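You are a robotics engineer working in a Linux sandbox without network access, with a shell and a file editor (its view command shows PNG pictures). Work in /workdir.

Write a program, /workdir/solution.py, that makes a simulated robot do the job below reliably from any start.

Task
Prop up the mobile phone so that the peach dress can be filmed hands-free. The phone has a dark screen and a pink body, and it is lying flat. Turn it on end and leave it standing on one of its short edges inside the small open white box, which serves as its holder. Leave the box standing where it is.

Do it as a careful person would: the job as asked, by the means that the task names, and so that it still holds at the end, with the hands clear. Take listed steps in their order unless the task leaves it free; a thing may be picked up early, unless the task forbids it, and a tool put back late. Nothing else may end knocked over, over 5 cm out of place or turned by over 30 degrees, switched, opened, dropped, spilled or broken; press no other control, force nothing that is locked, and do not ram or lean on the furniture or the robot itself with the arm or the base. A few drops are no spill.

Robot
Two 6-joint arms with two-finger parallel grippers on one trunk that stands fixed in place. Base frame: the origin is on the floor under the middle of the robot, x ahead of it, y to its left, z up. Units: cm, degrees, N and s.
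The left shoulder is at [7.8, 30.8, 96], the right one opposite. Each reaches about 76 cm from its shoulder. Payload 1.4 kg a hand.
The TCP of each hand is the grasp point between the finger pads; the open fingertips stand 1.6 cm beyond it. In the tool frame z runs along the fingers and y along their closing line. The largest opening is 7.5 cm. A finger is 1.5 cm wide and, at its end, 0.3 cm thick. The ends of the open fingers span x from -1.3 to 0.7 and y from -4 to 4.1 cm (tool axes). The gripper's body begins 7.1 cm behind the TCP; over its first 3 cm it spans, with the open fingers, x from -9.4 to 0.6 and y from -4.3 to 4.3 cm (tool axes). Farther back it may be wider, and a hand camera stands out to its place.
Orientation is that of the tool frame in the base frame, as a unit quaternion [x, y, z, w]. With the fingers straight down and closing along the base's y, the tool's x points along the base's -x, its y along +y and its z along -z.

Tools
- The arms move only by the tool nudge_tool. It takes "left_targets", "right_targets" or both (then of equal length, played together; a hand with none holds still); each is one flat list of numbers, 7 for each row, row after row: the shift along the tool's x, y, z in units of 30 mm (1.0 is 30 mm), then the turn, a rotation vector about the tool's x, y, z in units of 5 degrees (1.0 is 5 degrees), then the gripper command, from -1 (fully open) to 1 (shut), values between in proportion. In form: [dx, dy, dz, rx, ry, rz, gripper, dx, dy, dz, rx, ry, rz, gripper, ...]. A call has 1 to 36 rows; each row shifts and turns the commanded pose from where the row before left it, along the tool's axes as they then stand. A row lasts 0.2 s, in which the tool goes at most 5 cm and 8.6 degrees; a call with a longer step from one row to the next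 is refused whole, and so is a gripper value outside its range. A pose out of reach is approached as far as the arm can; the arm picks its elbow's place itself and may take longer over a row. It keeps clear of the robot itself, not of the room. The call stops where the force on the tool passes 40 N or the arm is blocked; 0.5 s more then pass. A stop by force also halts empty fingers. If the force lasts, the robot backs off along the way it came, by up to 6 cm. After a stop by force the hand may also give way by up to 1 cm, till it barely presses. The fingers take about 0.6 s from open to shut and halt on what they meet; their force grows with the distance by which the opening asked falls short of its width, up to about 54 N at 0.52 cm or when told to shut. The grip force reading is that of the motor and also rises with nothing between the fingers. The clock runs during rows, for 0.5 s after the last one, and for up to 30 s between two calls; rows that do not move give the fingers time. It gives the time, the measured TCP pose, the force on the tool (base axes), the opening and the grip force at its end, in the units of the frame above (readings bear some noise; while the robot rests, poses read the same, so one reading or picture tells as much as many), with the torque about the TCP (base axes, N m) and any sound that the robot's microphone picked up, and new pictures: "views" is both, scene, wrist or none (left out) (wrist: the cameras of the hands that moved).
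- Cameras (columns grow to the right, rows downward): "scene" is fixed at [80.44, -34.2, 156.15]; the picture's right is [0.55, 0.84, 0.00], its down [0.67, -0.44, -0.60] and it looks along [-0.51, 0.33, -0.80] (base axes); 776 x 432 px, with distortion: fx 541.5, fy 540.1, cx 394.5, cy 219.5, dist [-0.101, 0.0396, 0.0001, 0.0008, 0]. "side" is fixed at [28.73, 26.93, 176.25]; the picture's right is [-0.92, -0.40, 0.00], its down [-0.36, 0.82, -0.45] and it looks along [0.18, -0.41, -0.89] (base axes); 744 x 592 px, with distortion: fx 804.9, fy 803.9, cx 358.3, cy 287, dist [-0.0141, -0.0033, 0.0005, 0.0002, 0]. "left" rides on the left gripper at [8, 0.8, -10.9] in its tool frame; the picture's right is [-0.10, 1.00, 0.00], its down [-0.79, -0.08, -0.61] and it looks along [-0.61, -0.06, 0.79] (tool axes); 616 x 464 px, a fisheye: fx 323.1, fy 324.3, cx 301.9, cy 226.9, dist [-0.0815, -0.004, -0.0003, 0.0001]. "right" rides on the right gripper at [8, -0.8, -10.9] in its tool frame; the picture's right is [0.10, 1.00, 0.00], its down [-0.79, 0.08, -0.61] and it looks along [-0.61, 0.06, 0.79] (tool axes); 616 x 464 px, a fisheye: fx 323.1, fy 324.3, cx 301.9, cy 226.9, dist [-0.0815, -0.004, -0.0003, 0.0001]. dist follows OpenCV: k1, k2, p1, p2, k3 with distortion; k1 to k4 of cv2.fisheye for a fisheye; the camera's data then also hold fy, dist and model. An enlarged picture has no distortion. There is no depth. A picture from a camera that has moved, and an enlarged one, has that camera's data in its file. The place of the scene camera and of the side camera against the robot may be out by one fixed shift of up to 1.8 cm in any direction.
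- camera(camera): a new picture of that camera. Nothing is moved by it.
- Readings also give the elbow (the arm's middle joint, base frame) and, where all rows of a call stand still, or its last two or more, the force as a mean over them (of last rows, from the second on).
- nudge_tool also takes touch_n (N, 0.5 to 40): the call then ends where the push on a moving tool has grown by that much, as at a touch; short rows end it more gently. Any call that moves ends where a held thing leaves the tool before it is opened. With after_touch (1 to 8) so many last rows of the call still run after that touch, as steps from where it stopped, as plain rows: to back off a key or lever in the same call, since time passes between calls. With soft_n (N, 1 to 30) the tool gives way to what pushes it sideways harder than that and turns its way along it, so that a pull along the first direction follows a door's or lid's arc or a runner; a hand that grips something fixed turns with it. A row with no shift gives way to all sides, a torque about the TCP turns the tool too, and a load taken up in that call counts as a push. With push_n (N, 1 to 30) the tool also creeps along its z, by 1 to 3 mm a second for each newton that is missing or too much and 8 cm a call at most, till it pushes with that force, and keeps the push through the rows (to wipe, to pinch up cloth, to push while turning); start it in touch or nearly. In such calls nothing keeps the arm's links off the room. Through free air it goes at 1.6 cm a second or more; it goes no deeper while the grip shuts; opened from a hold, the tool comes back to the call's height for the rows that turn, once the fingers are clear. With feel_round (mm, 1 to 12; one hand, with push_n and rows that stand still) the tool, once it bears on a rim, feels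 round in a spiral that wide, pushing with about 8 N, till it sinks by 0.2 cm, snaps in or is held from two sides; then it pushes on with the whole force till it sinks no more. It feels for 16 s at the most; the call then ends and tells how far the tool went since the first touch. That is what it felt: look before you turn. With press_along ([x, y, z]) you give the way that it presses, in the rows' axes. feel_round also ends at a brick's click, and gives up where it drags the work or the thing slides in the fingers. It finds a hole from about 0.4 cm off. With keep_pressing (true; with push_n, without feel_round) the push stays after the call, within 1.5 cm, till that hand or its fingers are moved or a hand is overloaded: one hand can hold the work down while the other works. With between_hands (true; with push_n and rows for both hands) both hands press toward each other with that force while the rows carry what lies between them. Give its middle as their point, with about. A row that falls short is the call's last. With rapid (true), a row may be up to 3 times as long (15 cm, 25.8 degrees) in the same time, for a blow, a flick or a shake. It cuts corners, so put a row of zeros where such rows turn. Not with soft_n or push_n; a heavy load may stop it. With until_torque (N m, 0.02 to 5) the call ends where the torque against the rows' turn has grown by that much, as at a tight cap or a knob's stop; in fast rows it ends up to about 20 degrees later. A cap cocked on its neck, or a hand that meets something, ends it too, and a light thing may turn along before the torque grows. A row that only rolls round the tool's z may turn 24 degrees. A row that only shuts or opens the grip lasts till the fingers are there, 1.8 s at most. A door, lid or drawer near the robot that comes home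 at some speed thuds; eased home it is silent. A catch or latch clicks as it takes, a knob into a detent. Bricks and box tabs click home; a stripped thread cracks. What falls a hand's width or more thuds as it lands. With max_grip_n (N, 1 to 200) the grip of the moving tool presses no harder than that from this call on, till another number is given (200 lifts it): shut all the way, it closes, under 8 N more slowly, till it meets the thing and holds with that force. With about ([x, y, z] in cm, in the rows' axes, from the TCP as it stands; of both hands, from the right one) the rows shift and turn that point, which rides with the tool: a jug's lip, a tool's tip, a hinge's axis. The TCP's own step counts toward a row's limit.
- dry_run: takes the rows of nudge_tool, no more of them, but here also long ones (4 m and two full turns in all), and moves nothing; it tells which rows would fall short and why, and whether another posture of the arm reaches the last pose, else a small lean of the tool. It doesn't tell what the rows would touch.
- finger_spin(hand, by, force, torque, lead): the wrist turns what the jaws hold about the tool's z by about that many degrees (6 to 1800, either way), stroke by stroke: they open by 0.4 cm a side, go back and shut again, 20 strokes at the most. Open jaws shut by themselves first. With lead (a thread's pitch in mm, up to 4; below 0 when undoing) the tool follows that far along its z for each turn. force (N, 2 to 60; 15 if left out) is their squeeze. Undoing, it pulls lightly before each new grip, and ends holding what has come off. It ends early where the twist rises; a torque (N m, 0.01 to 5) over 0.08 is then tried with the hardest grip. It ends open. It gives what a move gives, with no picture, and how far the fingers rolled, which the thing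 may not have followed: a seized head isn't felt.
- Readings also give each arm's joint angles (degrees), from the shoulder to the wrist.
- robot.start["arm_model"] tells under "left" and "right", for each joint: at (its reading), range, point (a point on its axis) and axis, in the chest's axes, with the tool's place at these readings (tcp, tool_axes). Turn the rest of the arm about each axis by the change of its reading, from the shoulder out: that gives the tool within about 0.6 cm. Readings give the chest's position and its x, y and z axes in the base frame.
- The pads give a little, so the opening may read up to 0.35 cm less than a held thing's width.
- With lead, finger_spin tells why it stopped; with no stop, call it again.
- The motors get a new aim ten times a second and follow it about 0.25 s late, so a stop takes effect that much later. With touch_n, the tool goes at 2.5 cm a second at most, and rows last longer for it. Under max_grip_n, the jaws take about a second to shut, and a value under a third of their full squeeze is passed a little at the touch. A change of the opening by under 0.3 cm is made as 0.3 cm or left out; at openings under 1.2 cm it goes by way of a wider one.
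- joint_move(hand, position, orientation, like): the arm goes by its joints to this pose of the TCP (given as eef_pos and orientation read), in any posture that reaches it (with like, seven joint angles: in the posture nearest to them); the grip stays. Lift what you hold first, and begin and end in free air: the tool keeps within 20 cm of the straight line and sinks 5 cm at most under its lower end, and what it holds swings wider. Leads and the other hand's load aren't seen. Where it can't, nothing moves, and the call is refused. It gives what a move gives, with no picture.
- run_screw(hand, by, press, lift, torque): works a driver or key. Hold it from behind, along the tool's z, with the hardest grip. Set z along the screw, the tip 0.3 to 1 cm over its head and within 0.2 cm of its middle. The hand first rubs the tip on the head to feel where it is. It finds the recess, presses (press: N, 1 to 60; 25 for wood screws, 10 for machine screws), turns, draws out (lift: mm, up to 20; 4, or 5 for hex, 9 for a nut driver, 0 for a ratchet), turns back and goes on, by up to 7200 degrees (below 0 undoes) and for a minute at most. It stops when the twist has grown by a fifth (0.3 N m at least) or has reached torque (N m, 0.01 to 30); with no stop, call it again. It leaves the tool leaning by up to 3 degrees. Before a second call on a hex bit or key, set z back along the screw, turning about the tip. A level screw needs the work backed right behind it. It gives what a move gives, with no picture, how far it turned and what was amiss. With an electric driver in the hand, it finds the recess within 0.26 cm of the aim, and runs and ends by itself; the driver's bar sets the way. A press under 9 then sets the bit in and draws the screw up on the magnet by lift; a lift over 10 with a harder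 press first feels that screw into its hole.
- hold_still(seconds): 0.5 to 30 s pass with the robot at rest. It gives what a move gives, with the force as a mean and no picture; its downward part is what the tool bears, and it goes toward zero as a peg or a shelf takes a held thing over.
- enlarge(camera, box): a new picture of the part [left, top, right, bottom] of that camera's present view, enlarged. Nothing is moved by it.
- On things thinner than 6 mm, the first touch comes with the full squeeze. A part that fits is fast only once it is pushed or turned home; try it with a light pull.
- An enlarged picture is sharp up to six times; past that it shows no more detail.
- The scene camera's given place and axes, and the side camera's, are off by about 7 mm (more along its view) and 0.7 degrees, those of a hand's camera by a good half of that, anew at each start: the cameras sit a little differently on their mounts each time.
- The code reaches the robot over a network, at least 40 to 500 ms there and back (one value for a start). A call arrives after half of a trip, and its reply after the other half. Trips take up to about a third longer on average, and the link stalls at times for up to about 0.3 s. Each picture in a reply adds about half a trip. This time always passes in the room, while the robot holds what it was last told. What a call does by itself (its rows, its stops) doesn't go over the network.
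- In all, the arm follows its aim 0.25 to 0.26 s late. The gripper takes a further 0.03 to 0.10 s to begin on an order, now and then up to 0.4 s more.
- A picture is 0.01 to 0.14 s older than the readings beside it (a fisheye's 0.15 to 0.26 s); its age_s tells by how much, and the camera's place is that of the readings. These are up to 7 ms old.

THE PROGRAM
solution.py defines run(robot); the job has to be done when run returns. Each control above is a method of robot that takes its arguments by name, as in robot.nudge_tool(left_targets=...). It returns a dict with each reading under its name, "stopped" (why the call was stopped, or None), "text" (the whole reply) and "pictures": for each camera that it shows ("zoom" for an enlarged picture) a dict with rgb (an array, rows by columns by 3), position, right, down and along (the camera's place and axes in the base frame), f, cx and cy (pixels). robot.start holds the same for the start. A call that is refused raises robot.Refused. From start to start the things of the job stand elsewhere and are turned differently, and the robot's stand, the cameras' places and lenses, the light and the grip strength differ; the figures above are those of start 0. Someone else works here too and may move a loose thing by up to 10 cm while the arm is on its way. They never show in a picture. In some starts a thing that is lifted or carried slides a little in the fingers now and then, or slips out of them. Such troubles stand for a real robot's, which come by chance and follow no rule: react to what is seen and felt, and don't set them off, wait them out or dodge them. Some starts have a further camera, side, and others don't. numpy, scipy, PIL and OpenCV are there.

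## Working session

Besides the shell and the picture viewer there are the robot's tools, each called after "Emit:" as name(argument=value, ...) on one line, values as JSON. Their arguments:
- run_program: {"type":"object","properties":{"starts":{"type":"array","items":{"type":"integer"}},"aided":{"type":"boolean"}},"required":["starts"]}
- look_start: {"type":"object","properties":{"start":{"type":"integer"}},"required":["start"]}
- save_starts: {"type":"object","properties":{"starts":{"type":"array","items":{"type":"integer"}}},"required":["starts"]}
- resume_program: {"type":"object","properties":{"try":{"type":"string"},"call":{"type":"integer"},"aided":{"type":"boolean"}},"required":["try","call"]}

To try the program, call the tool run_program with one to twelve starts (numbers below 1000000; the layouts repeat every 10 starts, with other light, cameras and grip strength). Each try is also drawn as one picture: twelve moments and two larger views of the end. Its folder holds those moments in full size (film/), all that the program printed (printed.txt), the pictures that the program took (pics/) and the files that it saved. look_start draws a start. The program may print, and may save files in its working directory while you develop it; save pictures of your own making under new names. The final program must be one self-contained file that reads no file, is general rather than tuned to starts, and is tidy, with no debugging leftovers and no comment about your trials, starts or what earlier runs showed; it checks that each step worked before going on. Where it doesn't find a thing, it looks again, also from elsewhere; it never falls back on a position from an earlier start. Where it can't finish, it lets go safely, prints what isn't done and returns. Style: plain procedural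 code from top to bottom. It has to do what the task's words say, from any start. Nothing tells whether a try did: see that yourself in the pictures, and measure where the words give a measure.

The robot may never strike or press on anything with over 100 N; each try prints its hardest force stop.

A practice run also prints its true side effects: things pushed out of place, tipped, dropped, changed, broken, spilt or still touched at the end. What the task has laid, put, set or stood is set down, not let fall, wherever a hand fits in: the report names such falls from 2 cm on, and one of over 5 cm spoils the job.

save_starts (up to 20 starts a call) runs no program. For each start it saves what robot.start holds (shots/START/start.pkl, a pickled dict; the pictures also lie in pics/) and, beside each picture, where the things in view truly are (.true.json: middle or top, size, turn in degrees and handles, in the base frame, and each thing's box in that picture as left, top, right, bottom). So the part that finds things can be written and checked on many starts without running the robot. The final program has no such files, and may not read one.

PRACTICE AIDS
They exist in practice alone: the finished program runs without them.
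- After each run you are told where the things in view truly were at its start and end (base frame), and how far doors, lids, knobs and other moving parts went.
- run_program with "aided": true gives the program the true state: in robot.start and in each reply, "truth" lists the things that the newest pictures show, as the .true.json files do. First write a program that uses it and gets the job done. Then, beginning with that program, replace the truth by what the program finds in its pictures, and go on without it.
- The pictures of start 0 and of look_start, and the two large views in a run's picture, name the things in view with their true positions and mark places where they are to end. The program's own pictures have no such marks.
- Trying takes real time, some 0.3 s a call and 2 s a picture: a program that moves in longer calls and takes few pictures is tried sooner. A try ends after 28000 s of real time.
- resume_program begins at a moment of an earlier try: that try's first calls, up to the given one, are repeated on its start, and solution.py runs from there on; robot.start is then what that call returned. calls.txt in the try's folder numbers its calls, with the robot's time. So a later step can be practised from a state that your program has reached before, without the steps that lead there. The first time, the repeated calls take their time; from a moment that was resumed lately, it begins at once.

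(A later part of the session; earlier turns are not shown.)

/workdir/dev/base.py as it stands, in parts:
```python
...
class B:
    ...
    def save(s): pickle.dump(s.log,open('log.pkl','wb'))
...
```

```bash
cd /workdir; ls; ls dev runs; cat dev/cik.py; cat dev/base.py
```

```text
dev
m_scene0.png
m_scene1.png
m_side0.png
m_side1.png
pics
runs
shots
solution.py
start0
summ.py
v.png
dev:
__pycache__
base.py
cal1.py
cal2.py
cal3.py
cal4.py
cik.py
dump.py
exp1.py
exp2.py
exp3.py
fing.pkl
kin.py
mont.py
o00.png
o01.png
o02.png
o03.png
o04.png
o05.png
o06.png
reach.py
reach2.py
t_find.py
vis.py

runs:
002_start0
003_start1
003_start3
003_start4
003_start6
004_start1
004_start6
005_start0
import numpy as np
LO=np.array([-148,-88,2,-88,2,-118.]);HI=np.array([173,118,175,88,178,118.])
def ik(hand,p,R):
    """p (...,3), R (...,3,3) -> q (...,6), slack"""
    s=1 if hand=='left' else -1
    W=p-16.69*R[...,2]-4.43*R[...,0]-np.array([6,30*s,96.])
    az=np.arctan2(W[...,1],W[...,0]);r=np.hypot(W[...,0],W[...,1])-2.0
    c,n=np.cos(az),np.sin(az)
    rad=np.stack([c,n,0*c],-1);lat=np.stack([-n,c,0*c],-1)
    z=R[...,2]
    zr,zl,zz=(z*rad).sum(-1),(z*lat).sum(-1),z[...,2]
    phi=np.arctan2(zr,zz)%(2*np.pi)
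    q5=np.arcsin(np.clip(zl,-1,1))
    a5=-np.cos(phi)[...,None]*rad+np.sin(phi)[...,None]*np.array([0,0,1.])
    q6=np.arctan2((R[...,1]*a5).sum(-1),-(R[...,0]*a5).sum(-1))
    u,v=r-7.37*np.sin(phi),W[...,2]-7.37*np.cos(phi)
    d=np.hypot(u,v);A,B=26.4,25.22
    bend=np.arccos(np.clip((d*d-A*A-B*B)/(2*A*B),-1,1))
    q2=np.arctan2(u,v)-np.arctan2(B*np.sin(bend),A+B*np.cos(bend))
    q3=bend+np.radians(13.75)
    q=np.degrees(np.stack([-s*az,q2,q3,phi-q2-q3,np.pi/2+s*q5,-s*q6],-1))
    slack=np.minimum(np.minimum(q-LO,HI-q).min(-1),(A+B-d)*5)
    return q,slack
if __name__=='__main__':
    from kin import *
    st=pickle.load(open('../shots/0/start.pkl','rb'))
    for h in('left','right'):
        a=Arm(st,h)
        for q in ([20,50,60,30,60,70],[-20,30,90,-30,130,-100]):
            p,R=a.fk(np.array(q,float));print(h,q,ik(h,p,R))
import numpy as np, pickle, cv2
from scipy.spatial.transform import Rotation as Rot
from cik import ik
Z=np.array([0,0,1.])
def wtool(up,n,th,flip):
    t=np.radians(th); z=-n*np.cos(t)-up*np.sin(t); x=(up*np.cos(t)-n*np.sin(t))*flip
    return np.stack([x,np.cross(z,x),z],-1)
def project(cam,P):
    d=(np.asarray(P,float)-cam['position'])@np.array([cam['right'],cam['down'],cam['along']]).T
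    k=cam.get('dist')
    if k is not None and cam.get('model')=='fisheye':
        r=np.hypot(d[...,0],d[...,1])+1e-9;t=np.arctan2(r,d[...,2]);t2=t*t
        s=t*(1+t2*(k[0]+t2*(k[1]+t2*(k[2]+t2*k[3]))))/r;x,y=d[...,0]*s,d[...,1]*s
    else:
        x,y=d[...,0]/d[...,2],d[...,1]/d[...,2]
        if k is not None:
            r2=x*x+y*y;s=1+r2*(k[0]+r2*(k[1]+r2*k[4]))
            x,y=x*s+2*k[2]*x*y+k[3]*(r2+2*x*x),y*s+k[2]*(r2+2*y*y)+2*k[3]*x*y
    return np.stack([cam['f']*x+cam['cx'],cam.get('fy',cam['f'])*y+cam['cy']],-1)
class B:
    def __init__(s,robot): s.robot=robot;s.r=robot.start;s.g={'left':-1,'right':-1};s.log=[]
    def pose(s,h): return np.array(s.r[h+'_eef_pos']),Rot.from_quat(s.r[h+'_orientation']).as_matrix()
    def go(s,h,p,R,step=2.0,**k):
        cp,cR=s.pose(h);p=np.array(p,float)
        rv=Rot.from_matrix(cR.T@R).as_rotvec()
        n=int(max(1,np.ceil(np.linalg.norm(p-cp)/step),np.ceil(np.degrees(np.linalg.norm(rv))/6)))
        rows=[];Ri=cR
        for i in range(n):
            rows+=list(Ri.T@(p-cp)/n/3)+list(np.degrees(rv)/n/5)+[s.g[h]]
            Ri=Ri@Rot.from_rotvec(rv/n).as_matrix()
        s.r=s.robot.nudge_tool(**{h+'_targets':[float(x) for x in rows]},**k);return s.r
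    def grip(s,h,g,**k):
        s.g[h]=g;s.r=s.robot.nudge_tool(**{h+'_targets':[0,0,0,0,0,0,g]*4},**k);return s.r
    def jm(s,h,p,R):
        s.r=s.robot.joint_move(hand=h,position=[float(x) for x in p],orientation=Rot.from_matrix(R).as_quat().tolist())
    def err(s,h,p,R):
        cp,cR=s.pose(h);return (cp-p).round(2),np.degrees(Rot.from_matrix(cR@R.T).as_rotvec()).round(1)
    def pic(s,c,tag,box=None):
        r=s.robot.camera(camera=c) if box is None else s.robot.enlarge(camera=c,box=[int(v) for v in box])
        p=r['pictures'][c if box is None else 'zoom']
        s.log.append(dict(tag=tag,cam=c,box=box,pic=p,read={k:v for k,v in s.r.items() if k not in('pictures','arm_model')},truth=r.get('truth')));return p
    def save(s): pickle.dump(s.log,open('log.pkl','wb'))
def truth(r,name): return [t for t in r['truth'] if t['name']==name and 'centre' in t][0]
```

```bash
cd /workdir; cat dev/vis.py; cat dev/exp3.py; cat dev/t_find.py; cat summ.py
```

```text
import numpy as np, cv2
from scipy.spatial.transform import Rotation as Rot
from scipy.ndimage import gaussian_filter1d
from base import project
PHONE=np.array([7.4,3.65,0.42]); PHONE_ROUND=0.34; SCREEN=np.array([6.99,3.29,0.56])
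BOX=np.array([3.1,4.6,4.85]); WALL=0.3; BOX_ROUND=0.05
def unit(v): return v/np.maximum(np.linalg.norm(v,axis=-1,keepdims=True),1e-9)
def frame(R,p):
    T=np.eye(4);T[:3,:3]=R;T[:3,3]=p;return T
def apply(T,P): return np.asarray(P)@T[:3,:3].T+T[:3,3]
def inverse(T): return frame(T[:3,:3].T,-T[:3,:3].T@T[:3,3])
def turn(v): return Rot.from_rotvec(np.radians(v)).as_matrix()
def line(a,b,out,kind):
    n=int(np.linalg.norm(b-a)/0.4)
    t=np.linspace(0.06,0.94,n)[:,None]
    return np.c_[a+t*(b-a),np.tile(np.r_[unit(b-a),out,kind],(n,1))]
def outline(half,radius,eye,kind):
    parts=[];core=half-radius
    for k in range(3):
        i,j=(k+1)%3,(k+2)%3
        if half[k]<1: continue
        for si in(1,-1):
            for sj in(1,-1):
                if (si*eye[i]>core[i])==(sj*eye[j]>core[j]): continue
                mid,axis=np.zeros(3),np.eye(3)[k];mid[i],mid[j]=si*core[i],sj*core[j]
                out=unit(np.cross(axis,eye-mid));out*=np.sign(out[i]*si+out[j]*sj)
                mid=mid+radius*out
                parts.append(line(mid-core[k]*axis,mid+core[k]*axis,out,kind))
    return parts
def ring(half,kind):
    parts=[]
    for k in(0,1):
        for s in(1,-1):
            out=s*np.eye(3)[k];mid=out*half[k]+[0,0,half[2]];d=np.eye(3)[1-k]*half[1-k]
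            parts.append(line(mid-d,mid+d,out,kind))
    return parts
def phone_edges(eye):
    parts=outline(PHONE,PHONE_ROUND,eye,0)
    if unit(eye)[2]>0.2: parts+=ring(SCREEN,1)
    return np.vstack(parts)
def box_edges(eye):
    return np.vstack(outline(BOX,BOX_ROUND,eye,2)+ring(BOX-[WALL,WALL,0],3))
def sample(img,uv):
    uv=uv.astype(np.float32)
    return cv2.remap(img,uv[...,0],uv[...,1],cv2.INTER_LINEAR,borderMode=cv2.BORDER_REPLICATE)
def strength(prof,kind,scale):
    d=gaussian_filter1d(prof,1.0,axis=1,order=1)
    g=np.linalg.norm(d,axis=2)
    lum=d.sum(2)
    g=np.where(((kind==1)|(kind==3))[:,None]&(lum<0),0,g)
    return g,g/(g+8)
def observe(cam,edges,T,spread):
    E=edges(apply(inverse(T),cam['position']))
    P=apply(T,E[:,:3]);u=project(cam,P)
    tan=unit(project(cam,P+0.05*E[:,3:6]@T[:3,:3].T)-u)
    nrm=np.c_[-tan[:,1],tan[:,0]]
    G=np.stack([((project(cam,P+0.01*e)-u)*nrm).sum(1)*100 for e in np.eye(3)],1)
    flip=np.sign((G*(E[:,6:9]@T[:3,:3].T)).sum(1))[:,None];nrm*=flip;G*=flip
    h,w=cam['rgb'].shape[:2]
    ok=(u>2).all(1)&(u<[w-3,h-3]).all(1)
    E,P,u,tan,nrm,G=(a[ok] for a in(E,P,u,tan,nrm,G))
    J=np.c_[G,np.radians(np.cross(P-T[:3,3],G))]
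    scale=np.linalg.norm(G,axis=1)
    reach=int(min(150,6+2.5*np.sqrt(((J@spread)**2).sum(1)).max()))
    s=np.arange(-reach,reach+1.)
    img=cam['rgb'].astype(np.float32)
    uv=u[:,None]+s[None,:,None]*nrm[:,None]
    prof=sum(sample(img,uv+k*tan[:,None]) for k in(-1.5,0,1.5))/3
    g,q=strength(prof,E[:,9],scale)
    peak=(g[:,1:-1]>g[:,:-2])&(g[:,1:-1]>=g[:,2:])
    idx=np.argsort(-np.where(peak,q[:,1:-1],0),axis=1)[:,:5]+1
    a,b,c=(np.take_along_axis(g,idx+k,1) for k in(-1,0,1))
    off=s[idx]+np.clip(0.5*(a-c)/np.minimum(a-2*b+c,-1e-6),-.5,.5)
    q=np.take_along_axis(q,idx,1)*np.take_along_axis(peak,idx-1,1)
    noise=np.hypot(0.5,0.03*scale)
    return dict(J=J/noise[:,None],off=off/noise[:,None],q=q,kind=E[:,9],u=u,nrm=nrm,noise=noise,E=E,scale=scale)
def fit(cams,edges,T0,spread,tries=150,dbg=None):
    rng=np.random.default_rng(0);T=T0;total=np.zeros(6)
    if spread.ndim==1: spread=np.diag(spread)
    for stage,(n,size) in enumerate(((tries,1.0),(10,0.2),(1,0.04))):
        obs=[observe(c,edges,T,spread*size) for c in cams]
        J,off,q=(np.vstack([o[k] for o in obs]) for k in('J','off','q'))
        J=J@spread
        x=rng.normal(size=(n,6))*size;x[0]=0
        wide=max(1.5,0.3*size*np.sqrt((J**2).sum(1).mean()))
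        JJ=(J[:,:,None]*J[:,None]).reshape(-1,36)
        for sig in np.geomspace(wide,1.0,12):
            r=off[None]-(x@J.T)[:,:,None]
            w=q*np.exp(-0.5*(r/sig)**2)
            w/=0.15+w.sum(2,keepdims=True)
            k=0.25/sig**2
            H=k*(w.sum(2)@JJ).reshape(-1,6,6)+np.eye(6)
            x=np.linalg.solve(H,(k*(w*off).sum(2)@J-total)[...,None])[...,0]
        r=off[None]-(x@J.T)[:,:,None]
        match=(q*np.exp(-0.5*(r/1.5)**2)).max(2)
        b=np.argmax(match.sum(1)-1.0*((x+total)**2).sum(1))
        d=spread@x[b];total=total+x[b]
        T=frame(turn(d[3:])@T[:3,:3],T[:3,3]+d[:3])
    if dbg is not None: dbg.update(obs=obs,r=r[b],match=match[b],total=total,pick=(q*np.exp(-0.5*(r[b]/2.5)**2)).argmax(1),cov=spread@np.linalg.inv(H[b])@spread.T)
    return T,match[b].mean()
def draw(cam,edges,T,img=None,k=1):
    img=cv2.resize(cam['rgb'],None,fx=k,fy=k,interpolation=cv2.INTER_CUBIC) if img is None else img
    E=edges(apply(inverse(T),cam['position']))
    for u,kind in zip(project(cam,apply(T,E[:,:3])),E[:,9]):
        cv2.circle(img,tuple(int(round(v)) for v in np.clip((u+.5)*k-.5,-1e4,1e4)),1,[(255,0,0),(0,255,0)][int(kind)%2],-1)
    return img
FINGER=np.array([[[0.2,0,1.63],[-0.55,0,1.63]],[[-0.93,0,1.29],[-1.81,0,0.31]],[[-2.12,0,-0.14],[-2.76,0,-1.17]],[[0.5,0.27,1.4],[0.5,0.70,-1.0]],[[0.5,0.84,-1.6],[0.5,1.43,-2.8]]])
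def finger_edges(opening):
    parts=[]
    for s in(1,-1):
        for a,b in FINGER:
            out=[-1,0,1] if a[1]==0 else [0,s,0]
            a,b=((v+[0,opening/2,0])*[1,s,1] for v in(a,b))
            t=np.linspace(0,1,8)[:,None]
            parts.append(np.c_[a+t*(b-a),np.tile(np.r_[unit(b-a),out,1],(8,1))])
    E=np.vstack(parts)
    return lambda eye:E
def moved(cam,T):
    c=dict(cam,position=apply(T,cam['position']))
    for k in('right','down','along'):c[k]=T[:3,:3]@cam[k]
    return c
AREA=np.array([[28.,85],[-64,56]]);CELL=0.25
def from_above(cam,z):
    x,y=np.meshgrid(np.arange(*AREA[0],CELL),np.arange(*AREA[1],CELL),indexing='ij')
    uv=project(cam,np.stack([x,y,np.full_like(x,z)],-1))
    h,w=cam['rgb'].shape[:2]
    return sample(cam['rgb'].astype(np.float32),uv),(uv>0).all(-1)&(uv<[w-1,h-1]).all(-1)
def rectangles(cam,z,half,count):
    img,seen=from_above(cam,z)
    img=cv2.GaussianBlur(img,(0,0),0.8)
    gx,gy=np.gradient(img,axis=(0,1))
    xx,xy,yy=((a*b).sum(2)*seen for a,b in((gx,gx),(gx,gy),(gy,gy)))
    k=np.arange(-36,37)*CELL;kx,ky=np.meshgrid(k,k,indexing='ij')
    yaws=np.arange(0,180,5);scores=[]
    for yaw in yaws:
        c,s=np.cos(np.radians(yaw)),np.sin(np.radians(yaw))
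        pos=np.abs([c*kx+s*ky,c*ky-s*kx])
        g=np.sqrt(np.abs([xx*c*c+2*xy*c*s+yy*s*s,xx*s*s-2*xy*c*s+yy*c*c]));sides=[]
        for i in(0,1):
            e=np.maximum(g[i]-1.5*g[1-i],0);e=cv2.dilate((e/(e+5)).astype(np.float32),np.ones((3,3)))
            kernel=(np.abs(pos[i]-half[i])<CELL*.7)&(pos[1-i]<half[1-i])
            sides.append(cv2.filter2D(e,-1,(kernel/kernel.sum()).astype(np.float32),borderType=cv2.BORDER_CONSTANT))
        scores.append(sides[0]*sides[1])
    scores=np.array(scores);best,which=scores.max(0),scores.argmax(0);found=[]
    for _ in range(count):
        i,j=np.unravel_index(best.argmax(),best.shape)
        found.append((AREA[0,0]+i*CELL,AREA[1,0]+j*CELL,yaws[which[i,j]],best[i,j]))
        best[max(i-8,0):i+9,max(j-8,0):j+9]=0
    return found
from base import *
from vis import *
np.set_printoptions(precision=2,suppress=True,linewidth=160)
def rv(R): return np.degrees(Rot.from_matrix(R).as_rotvec())
def run(robot):
    b=B(robot);st=robot.start;h='left'
    ph=np.array(truth(st,'phone')['centre'])
    up=np.array([0,1.,0]);R=wtool(up,Z,28,-1);G=wtool(np.array([1.,0,0]),Z,28,-1)
    def T(): p,R=b.pose(h);return frame(R,p)
    b.jm(h,[48,28,92],R)
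    c=moved(b.pic(h,'fingz',[190,150,430,260]),inverse(T()))
    F,q=fit([c],finger_edges(7.5),np.eye(4),np.array([.6,.6,.6,.4,.4,.4]))
    b.go(h,ph+[0,4,7],R)
    P=frame(turn([0,0,90]),ph);sp=np.array([1,1,1,4,4,4.])
    def look():
        nonlocal P
        c=moved(b.pic(h,'hoverz',[190,10,420,280]),T()@inverse(F)@inverse(T()))
        P,q=fit([c],phone_edges,P,sp)
        rel=inverse(P)@T();t={x['name']:x for x in b.log[-1]['truth'] if 'centre' in x}
        tips=apply(rel,[[-.7,3.75,1.6],[-.7,-3.75,1.6]])
        s=''.join(' %s %s %s'%(t[k]['centre'],t[k].get('yaw'),t[k].get('tilt')) for k in('phone','glasses case') if k in t)
        return 'q%.2f tips %s rot %s F %s|%s'%(q,tips.ravel(),rv(rel[:3,:3]@G.T),b.r['left_wrist_force'],s)
    def path(pts,**k):
        Rr=T()[:3,:3];rows=[]
        for d,w,n in pts:
            for i in range(n):
                v=Rr.T@np.array(w,float)/n
                rows+=[float(v) for v in Rr.T@np.array(d,float)/n/3]+[float(x/5) for x in v]+[b.g[h]];Rr=Rr@turn(v)
        b.r=robot.nudge_tool(left_targets=rows,**k)
    def servo(goal,way):
        for i in range(6):
            W=P@goal;d=W[:3,3]-T()[:3,3];w=rv(W[:3,:3]@T()[:3,:3].T);e=P[:3,:3].T@d
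            if abs(e[1])<.06 and abs(e[2])<.25 and abs(e[0])<.4 and np.abs(w).max()<.8:break
            path([(d-2.5*P[:3,:3]@way,w,3),(2.5*P[:3,:3]@way,[0,0,0],4)]);s=look()
        print(' servo',i,e,w)
    look()
    for roll,slope,off in[(0,0,0),(0,0,.15),(0,0,-.15),(0,0,.3),(0,0,-.3),(6,.3,0),(6,.3,.2),(6,.3,-.2)]:
        way=np.array([0,-slope,-1])
        Rg=turn([-roll,0,0])@G;tips=np.array([[-.7,3.75,1.6],[-.7,-3.75,1.6]])@Rg.T
        hgt=.5+.7-tips[:,2].min()
        goal=frame(Rg,np.array([4.4,off-tips[:,1].mean(),.45-tips[:,2].mean()]))
        goal[:3,3]-=way*(hgt-goal[2,3])
        servo(goal,way);print(roll,slope,off,'above',look())
        D=.7+np.ptp(tips[:,2])+1.3
        path([(P[:3,:3]@way*D,[0,0,0],6)]);print('     down',look())
        path([([0,0,D+1],[0,0,0],4)]);print('       up',look())
    b.save()
import pickle,json,time
from vis import *
np.set_printoptions(precision=2,suppress=True,linewidth=200)
def tru(s): return {t['name']:t for t in json.load(open(f'../shots/{s}/pics/000_scene.true.json'))['things'] if 'centre' in t}
def col(cam,T,P): return np.median(sample(cam['rgb'].astype(np.float32),project(cam,apply(T,P))[None])[0],0)
def ch(c): l=np.log(c+5);return np.array([l[0]-l[1],l[2]-l[1],l[1]])
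C=[]
for s in range(20):
    st=pickle.load(open(f'../shots/{s}/start.pkl','rb'));tr=tru(s)
    for c in('scene','side'):
        cam=st['pictures'][c];line=f'{s} {c:5}'
        img,seen=from_above(cam,80);wood=np.median(img[60:180][seen[60:180]],0);row=[ch(wood)]
        for name,z,half,ed,dz in(('phone',85.1,SCREEN,phone_edges,-.55),('small gift box',89.7,BOX-.15,box_edges,-4.85)):
            F=rectangles(cam,z,half,6);p=np.array(tr[name]['centre'][:2])
            d=[np.hypot(*(p-f[:2])) for f in F];k=int(np.argmin(d));f=F[k]
            T,q=fit([cam],ed,frame(turn([0,0,f[2]]),[f[0],f[1],z+dz]),np.array([.8,.8,1,.7,.7,3]),tries=40)
            other=max([g[3] for g,e in zip(F,d) if e>6]+[0])
            line+=f' | {k} {d[k]:.1f} {f[3]:.2f}/{other:.2f} q{q:.2f}'
            E=ed(apply(inverse(T),cam['position']))
            if name=='phone':
                e=E[E[:,9]==0];eye=apply(inverse(T),cam['position']);e=e[e[:,8]<0];P=e[:,:3]-.25*e[:,6:9]
            else: e=E[E[:,9]==3];P=e[:,:3]+.15*e[:,6:9]
            row.append(ch(col(cam,T,P))-ch(wood)*[0,0,1])
        C.append(np.concatenate(row))
        if s<10 or ' 0 ' not in line[8:]: print(line,C[-1])
C=np.array(C);print(np.percentile(C,[0,10,50,90,100],axis=0))
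import json,pickle,sys,os
import numpy as np
for s in map(int,sys.argv[1:]):
    d=pickle.load(open(f'shots/{s}/start.pkl','rb'))
    t=json.load(open(f'shots/{s}/pics/000_scene.true.json'))['things']
    print('==',s,list(d['pictures']),'L',d['left_eef_pos'],'R',d['right_eef_pos'],'chest',d['chest position'], 'scene',d['pictures']['scene']['position'],d['pictures']['scene']['rgb'].shape, d['pictures']['scene']['f'])
    for x in t:
        print('   ',x['name'],x.get('centre',x.get('top')),x.get('size'),x.get('yaw'),x.get('foot_top_z'),x.get('box'))
```

```bash
cd /workdir; python3 summ.py 0 4; cat dev/reach2.py; cat dev/dump.py dev/mont.py; ls runs/005_start0 runs/005_start0/film; cat runs/005_start0/calls.txt | head -20
```

```text
== 0 ['scene', 'right', 'left', 'side'] L [29.25, 41.91, 99.3] R [28.59, -17.25, 99.48] chest [0.01, -0.0, 96.0] scene [ 80.44 -34.2  156.15] (432, 776, 3) 541.5
    phone [54.0, 6.0, 84.6] [14.8, 7.3, 1.1] -90.0 [84.1, 85.1] [472, 234, 572, 312]
    small gift box [44.9, -25.6, 80.3] [5.0, 8.0] -177.0 None None
    small gift box [44.9, -25.6, 84.8] [6.2, 9.2, 9.7] -177.0 [80.0, 89.7] [272, 278, 356, 372]
    record key [54.0, 0.2, 85.2] None None None [491, 283, 498, 290]
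    tape dispenser [52.0, -41.0, 83.6] [15.0, 5.8, 7.2] -90.0 [80.0, 87.2] [184, 376, 303, 451]
    glasses case lid [54.0, 6.0, 83.5] None None None [476, 274, 561, 312]
    glasses case [54.0, 6.0, 81.0] [15.0, 6.2, 2.1] -90.0 [80.0, 82.1] [475, 275, 560, 317]
== 4 ['scene', 'right', 'left', 'side'] L [30.22, 13.84, 99.57] R [31.09, -11.96, 99.49] chest [-0.01, -0.0, 96.0] scene [ 82.12  26.81 146.94] (432, 776, 3) 513.6
    phone [59.0, 11.0, 84.6] [14.8, 7.3, 1.1] -90.0 [84.1, 85.1] [323, 347, 450, 451]
    small gift box [52.8, -6.4, 80.3] [5.0, 8.0] 109.0 None None
    small gift box [52.8, -6.4, 84.8] [6.2, 9.2, 9.7] 109.0 [80.0, 89.7] [270, 251, 341, 347]
    record key [59.0, 5.2, 85.2] None None None [344, 367, 352, 376]
    glasses case lid [59.0, 11.0, 83.5] None None None [336, 399, 443, 447]
    glasses case [59.0, 11.0, 81.0] [15.0, 6.2, 2.1] -90.0 [80.0, 82.1] [334, 397, 442, 451]
    tape dispenser [57.0, -36.0, 83.6] [15.0, 5.8, 7.2] -90.0 [80.0, 87.2] [117, 213, 203, 282]
from cik import *
import itertools
Z=np.array([0,0,1.])
def wtool(up,n,th,flip):
    t=np.radians(th); z=-n*np.cos(t)-up*np.sin(t); x=(up*np.cos(t)-n*np.sin(t))*flip
    return np.stack([x,np.cross(z,x),z],-1)
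def ttool(up,n,al,flip):
    w=np.cross(up,n);t=np.radians(al); z=-up*np.cos(t)+w*np.sin(t); y=n*flip
    return np.stack([np.cross(y,z),y,z],-1)
def sym(v): return '.' if v<0 else str(min(9,int(v//3)))
yaws=np.arange(0,180,10)
print('yaw',yaws)
for x in (41,47,53,59):
  for y in (-36,-30,-22,-14,-6,2):
    line=f'{x} {y:4} '
    for h,mode in (('left','w'),('right','w'),('right','t'),('left','t')):
      line+=f' {h[0]}{mode} '
      for yaw in yaws:
        best=-99
        for sg in (0,180):
          for d in (-10,0,10):
            a=np.radians(yaw+sg+d);n=np.array([np.cos(a),np.sin(a),0])
            P=np.array([[x,y,92.1],[x,y,103.]])
            if mode=='w':
              for th in (15,25,35):
                for f in (1,-1):
                  best=max(best,ik(h,P,np.stack([wtool(Z,n,th,f)]*2))[1].min())
            else:
              for al in (-70,-50,-25,0,25,50,70):
                for f in (1,-1):
                  best=max(best,ik(h,P+[0,0,.5],np.stack([ttool(Z,n,al,f)]*2))[1].min())
        line+=sym(best)
    print(line)
import pickle,sys,os
from PIL import Image
for d in sys.argv[1:]:
    L=pickle.load(open(d+'/log.pkl','rb'))
    os.makedirs(d+'/x',exist_ok=True)
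    for i,e in enumerate(L):
        Image.fromarray(e['pic']['rgb']).save(f"{d}/x/{i:02d}_{e['cam']}_{e['tag']}.png")
import sys
from PIL import Image
out=sys.argv[1];cols=int(sys.argv[2]);w=int(sys.argv[3]);fs=sys.argv[4:]
ims=[Image.open(f).convert('RGB') for f in fs]
ims=[i.resize((w,int(i.height*w/i.width)),Image.LANCZOS) for i in ims]
rows=[ims[i:i+cols] for i in range(0,len(ims),cols)]
W=Image.new('RGB',(w*cols,sum(max(i.height for i in r) for r in rows)));y=0
for r in rows:
    for k,i in enumerate(r): W.paste(i,(k*w,y))
    y+=max(i.height for i in r)
W.save(out)
runs/005_start0:
calls.txt
film
film.png
log.pkl
pics
printed.txt
solution.py

runs/005_start0/film:
00_0s.png
01_7s.png
02_20s.png
03_27s.png
04_32s.png
05_45s.png
06_52s.png
07_65s.png
08_72s.png
09_77s.png
10_90s.png
11_95s.png
1 1.4 s joint_move
2 1.6 s enlarge
3 4.3 s nudge_tool
4 4.5 s enlarge
5 6.7 s nudge_tool
6 6.9 s enlarge
7 9.1 s nudge_tool
8 9.2 s enlarge
9 9.5 s enlarge
10 11.5 s nudge_tool
11 11.6 s enlarge
12 13.2 s nudge_tool
13 13.4 s enlarge
14 15.6 s nudge_tool
15 15.7 s enlarge
16 17.9 s nudge_tool
17 18.0 s enlarge
18 20.2 s nudge_tool
19 20.4 s enlarge
20 20.7 s enlarge
```

View /workdir/start0/pics/000_scene.png

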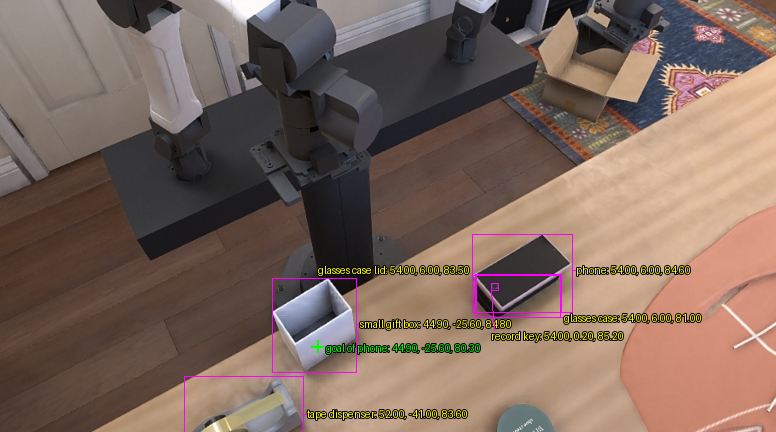

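View /workdir/m_scene0.png

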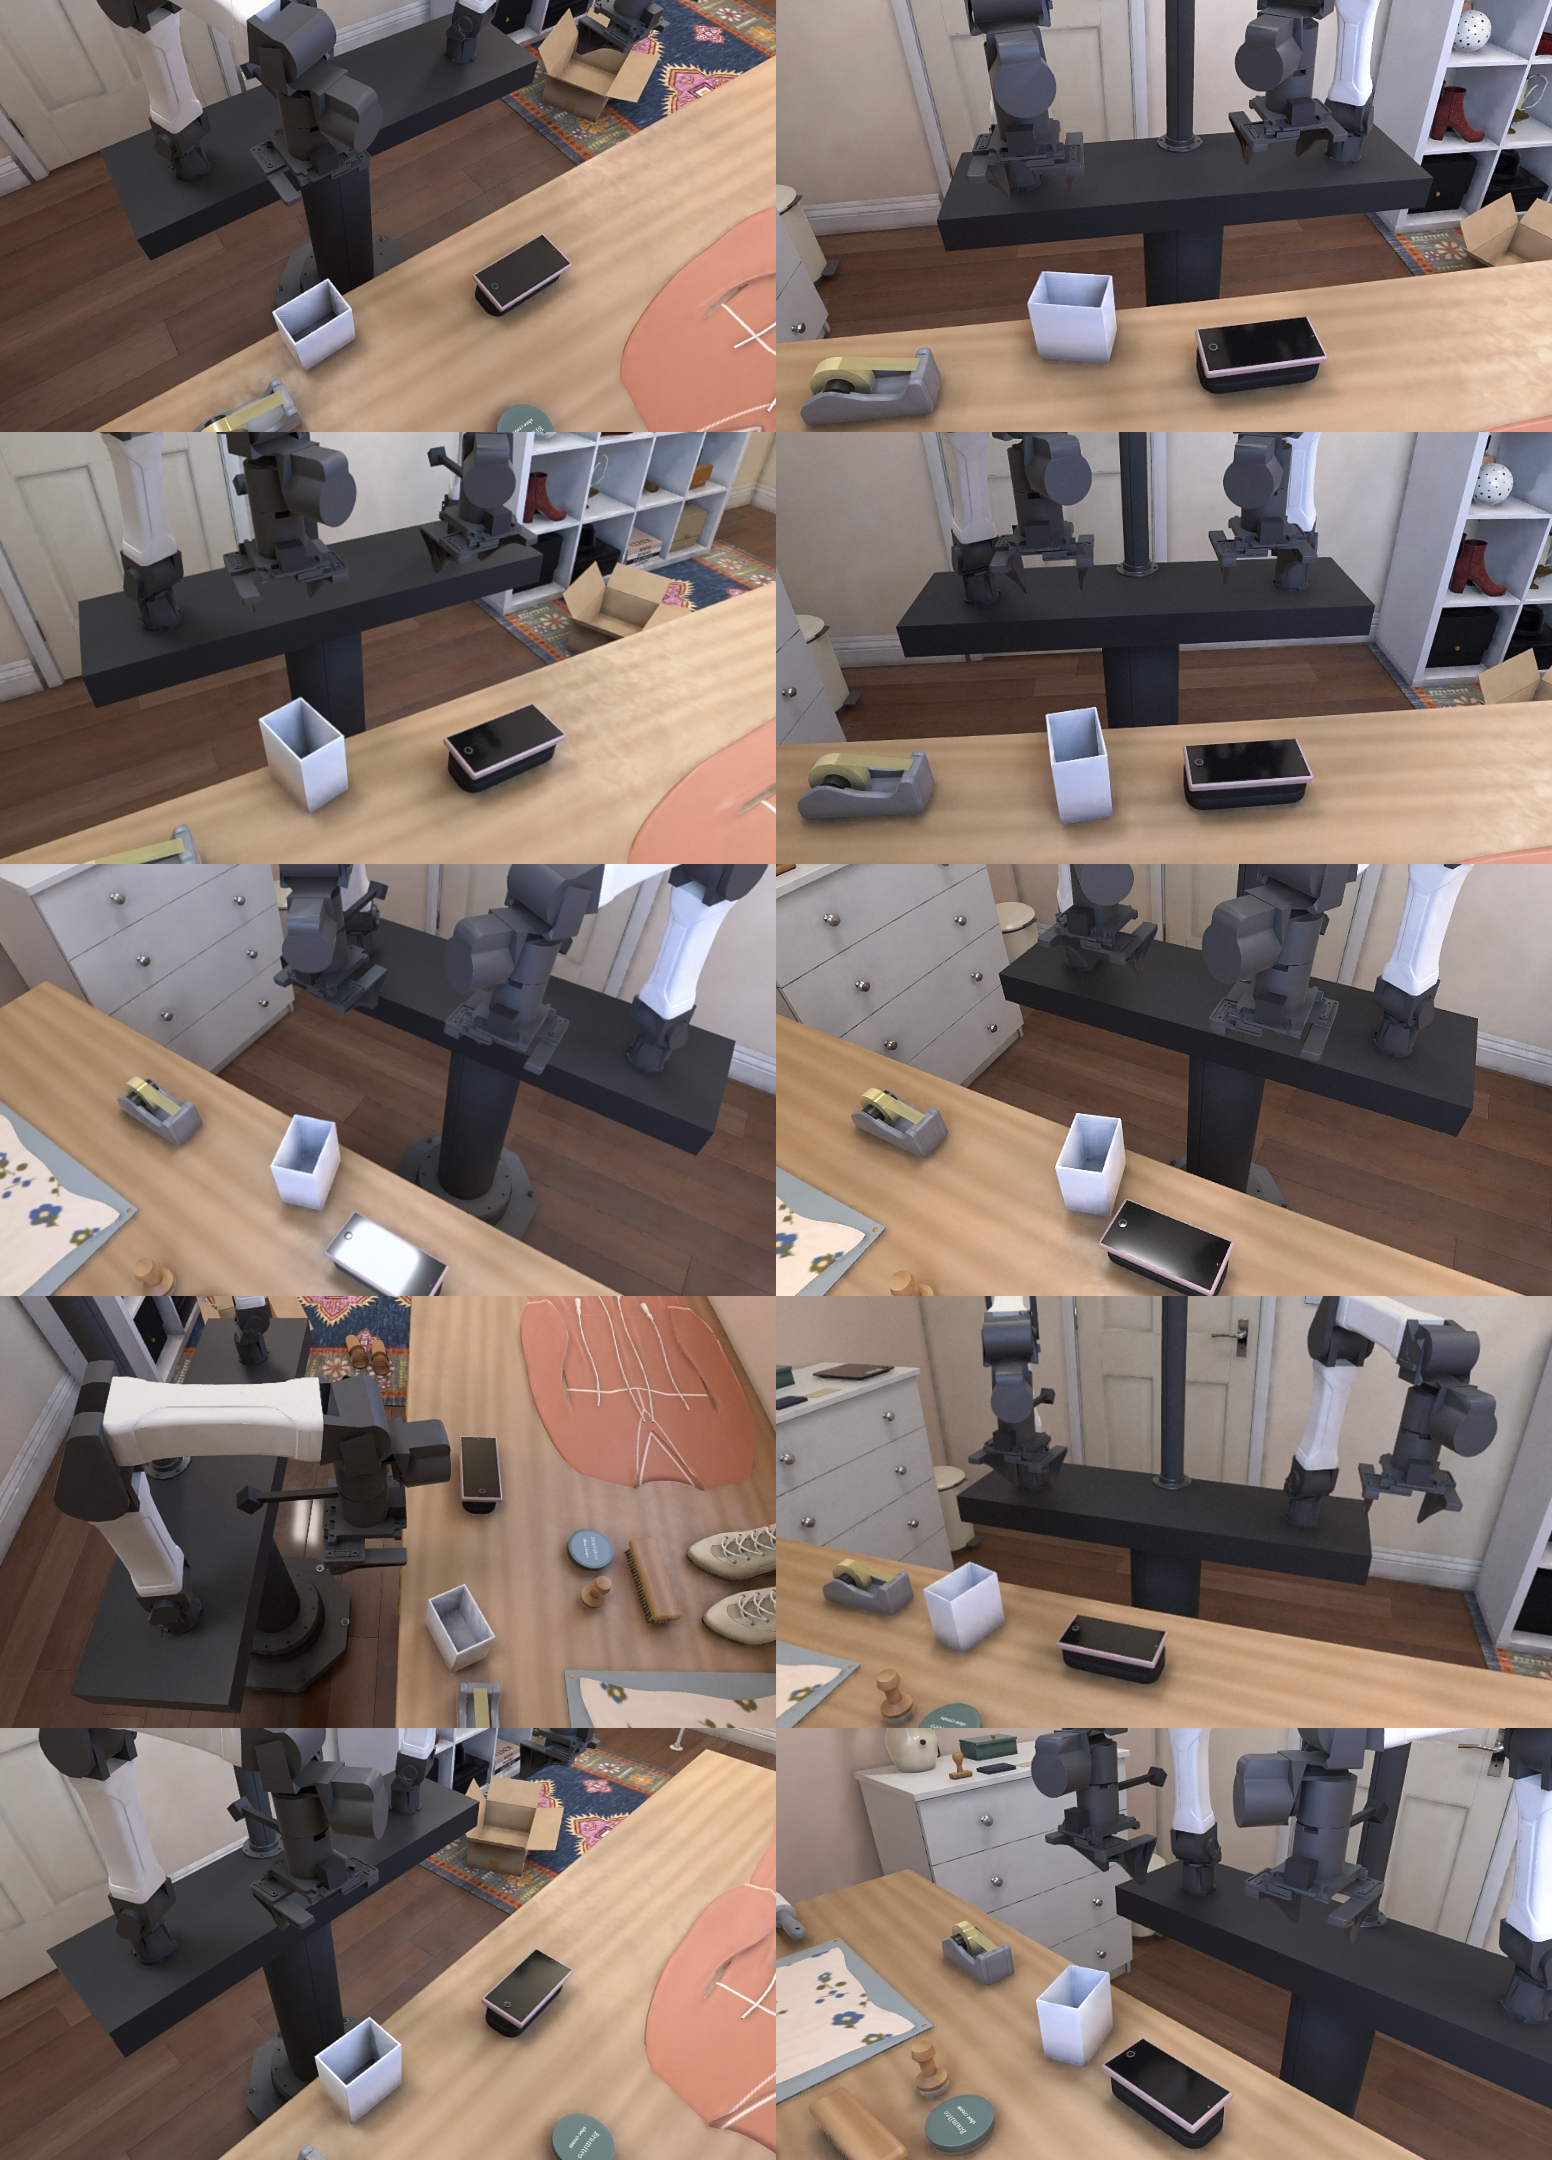

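```bash
cd /workdir; python3 - <<'E'
from PIL import Image
import glob
fs=['shots/1/pics/000_scene.png','shots/6/pics/000_scene.png','shots/9/pics/000_scene.png','shots/3/pics/000_scene.png']
bx=[(130,0,330,200),(220,70,470,320),(220,40,460,280),(190,0,410,220)]
W=Image.new('RGB',(1400,1400))
for i,(f,b) in enumerate(zip(fs,bx)):
    W.paste(Image.open(f).convert('RGB').crop(b).resize((700,700),Image.LANCZOS).point(lambda v:int(255*(v/255)**.7)),(i%2*700,i//2*700))
W.resize((1000,1000),Image.LANCZOS).save('v.png')
E
ls runs/00*/film | head -50
```

```text
runs/002_start0/film:
00_0s.png
01_5s.png
02_9s.png
03_9s.png
04_14s.png
05_20s.png
06_25s.png
07_30s.png
08_31s.png
09_31s.png
10_32s.png
11_33s.png

runs/003_start1/film:
00_0s.png
01_7s.png
02_7s.png
03_7s.png
04_13s.png
05_19s.png
06_24s.png
07_29s.png
08_35s.png
09_35s.png
10_40s.png
11_43s.png

runs/003_start3/film:
00_0s.png
01_7s.png
02_7s.png
03_7s.png
04_7s.png
05_13s.png
06_13s.png
07_18s.png
08_18s.png
09_25s.png
10_25s.png
11_30s.png

runs/003_start4/film:
00_0s.png
01_0s.png
02_7s.png
03_7s.png
04_7s.png
05_7s.png
06_8s.png
```

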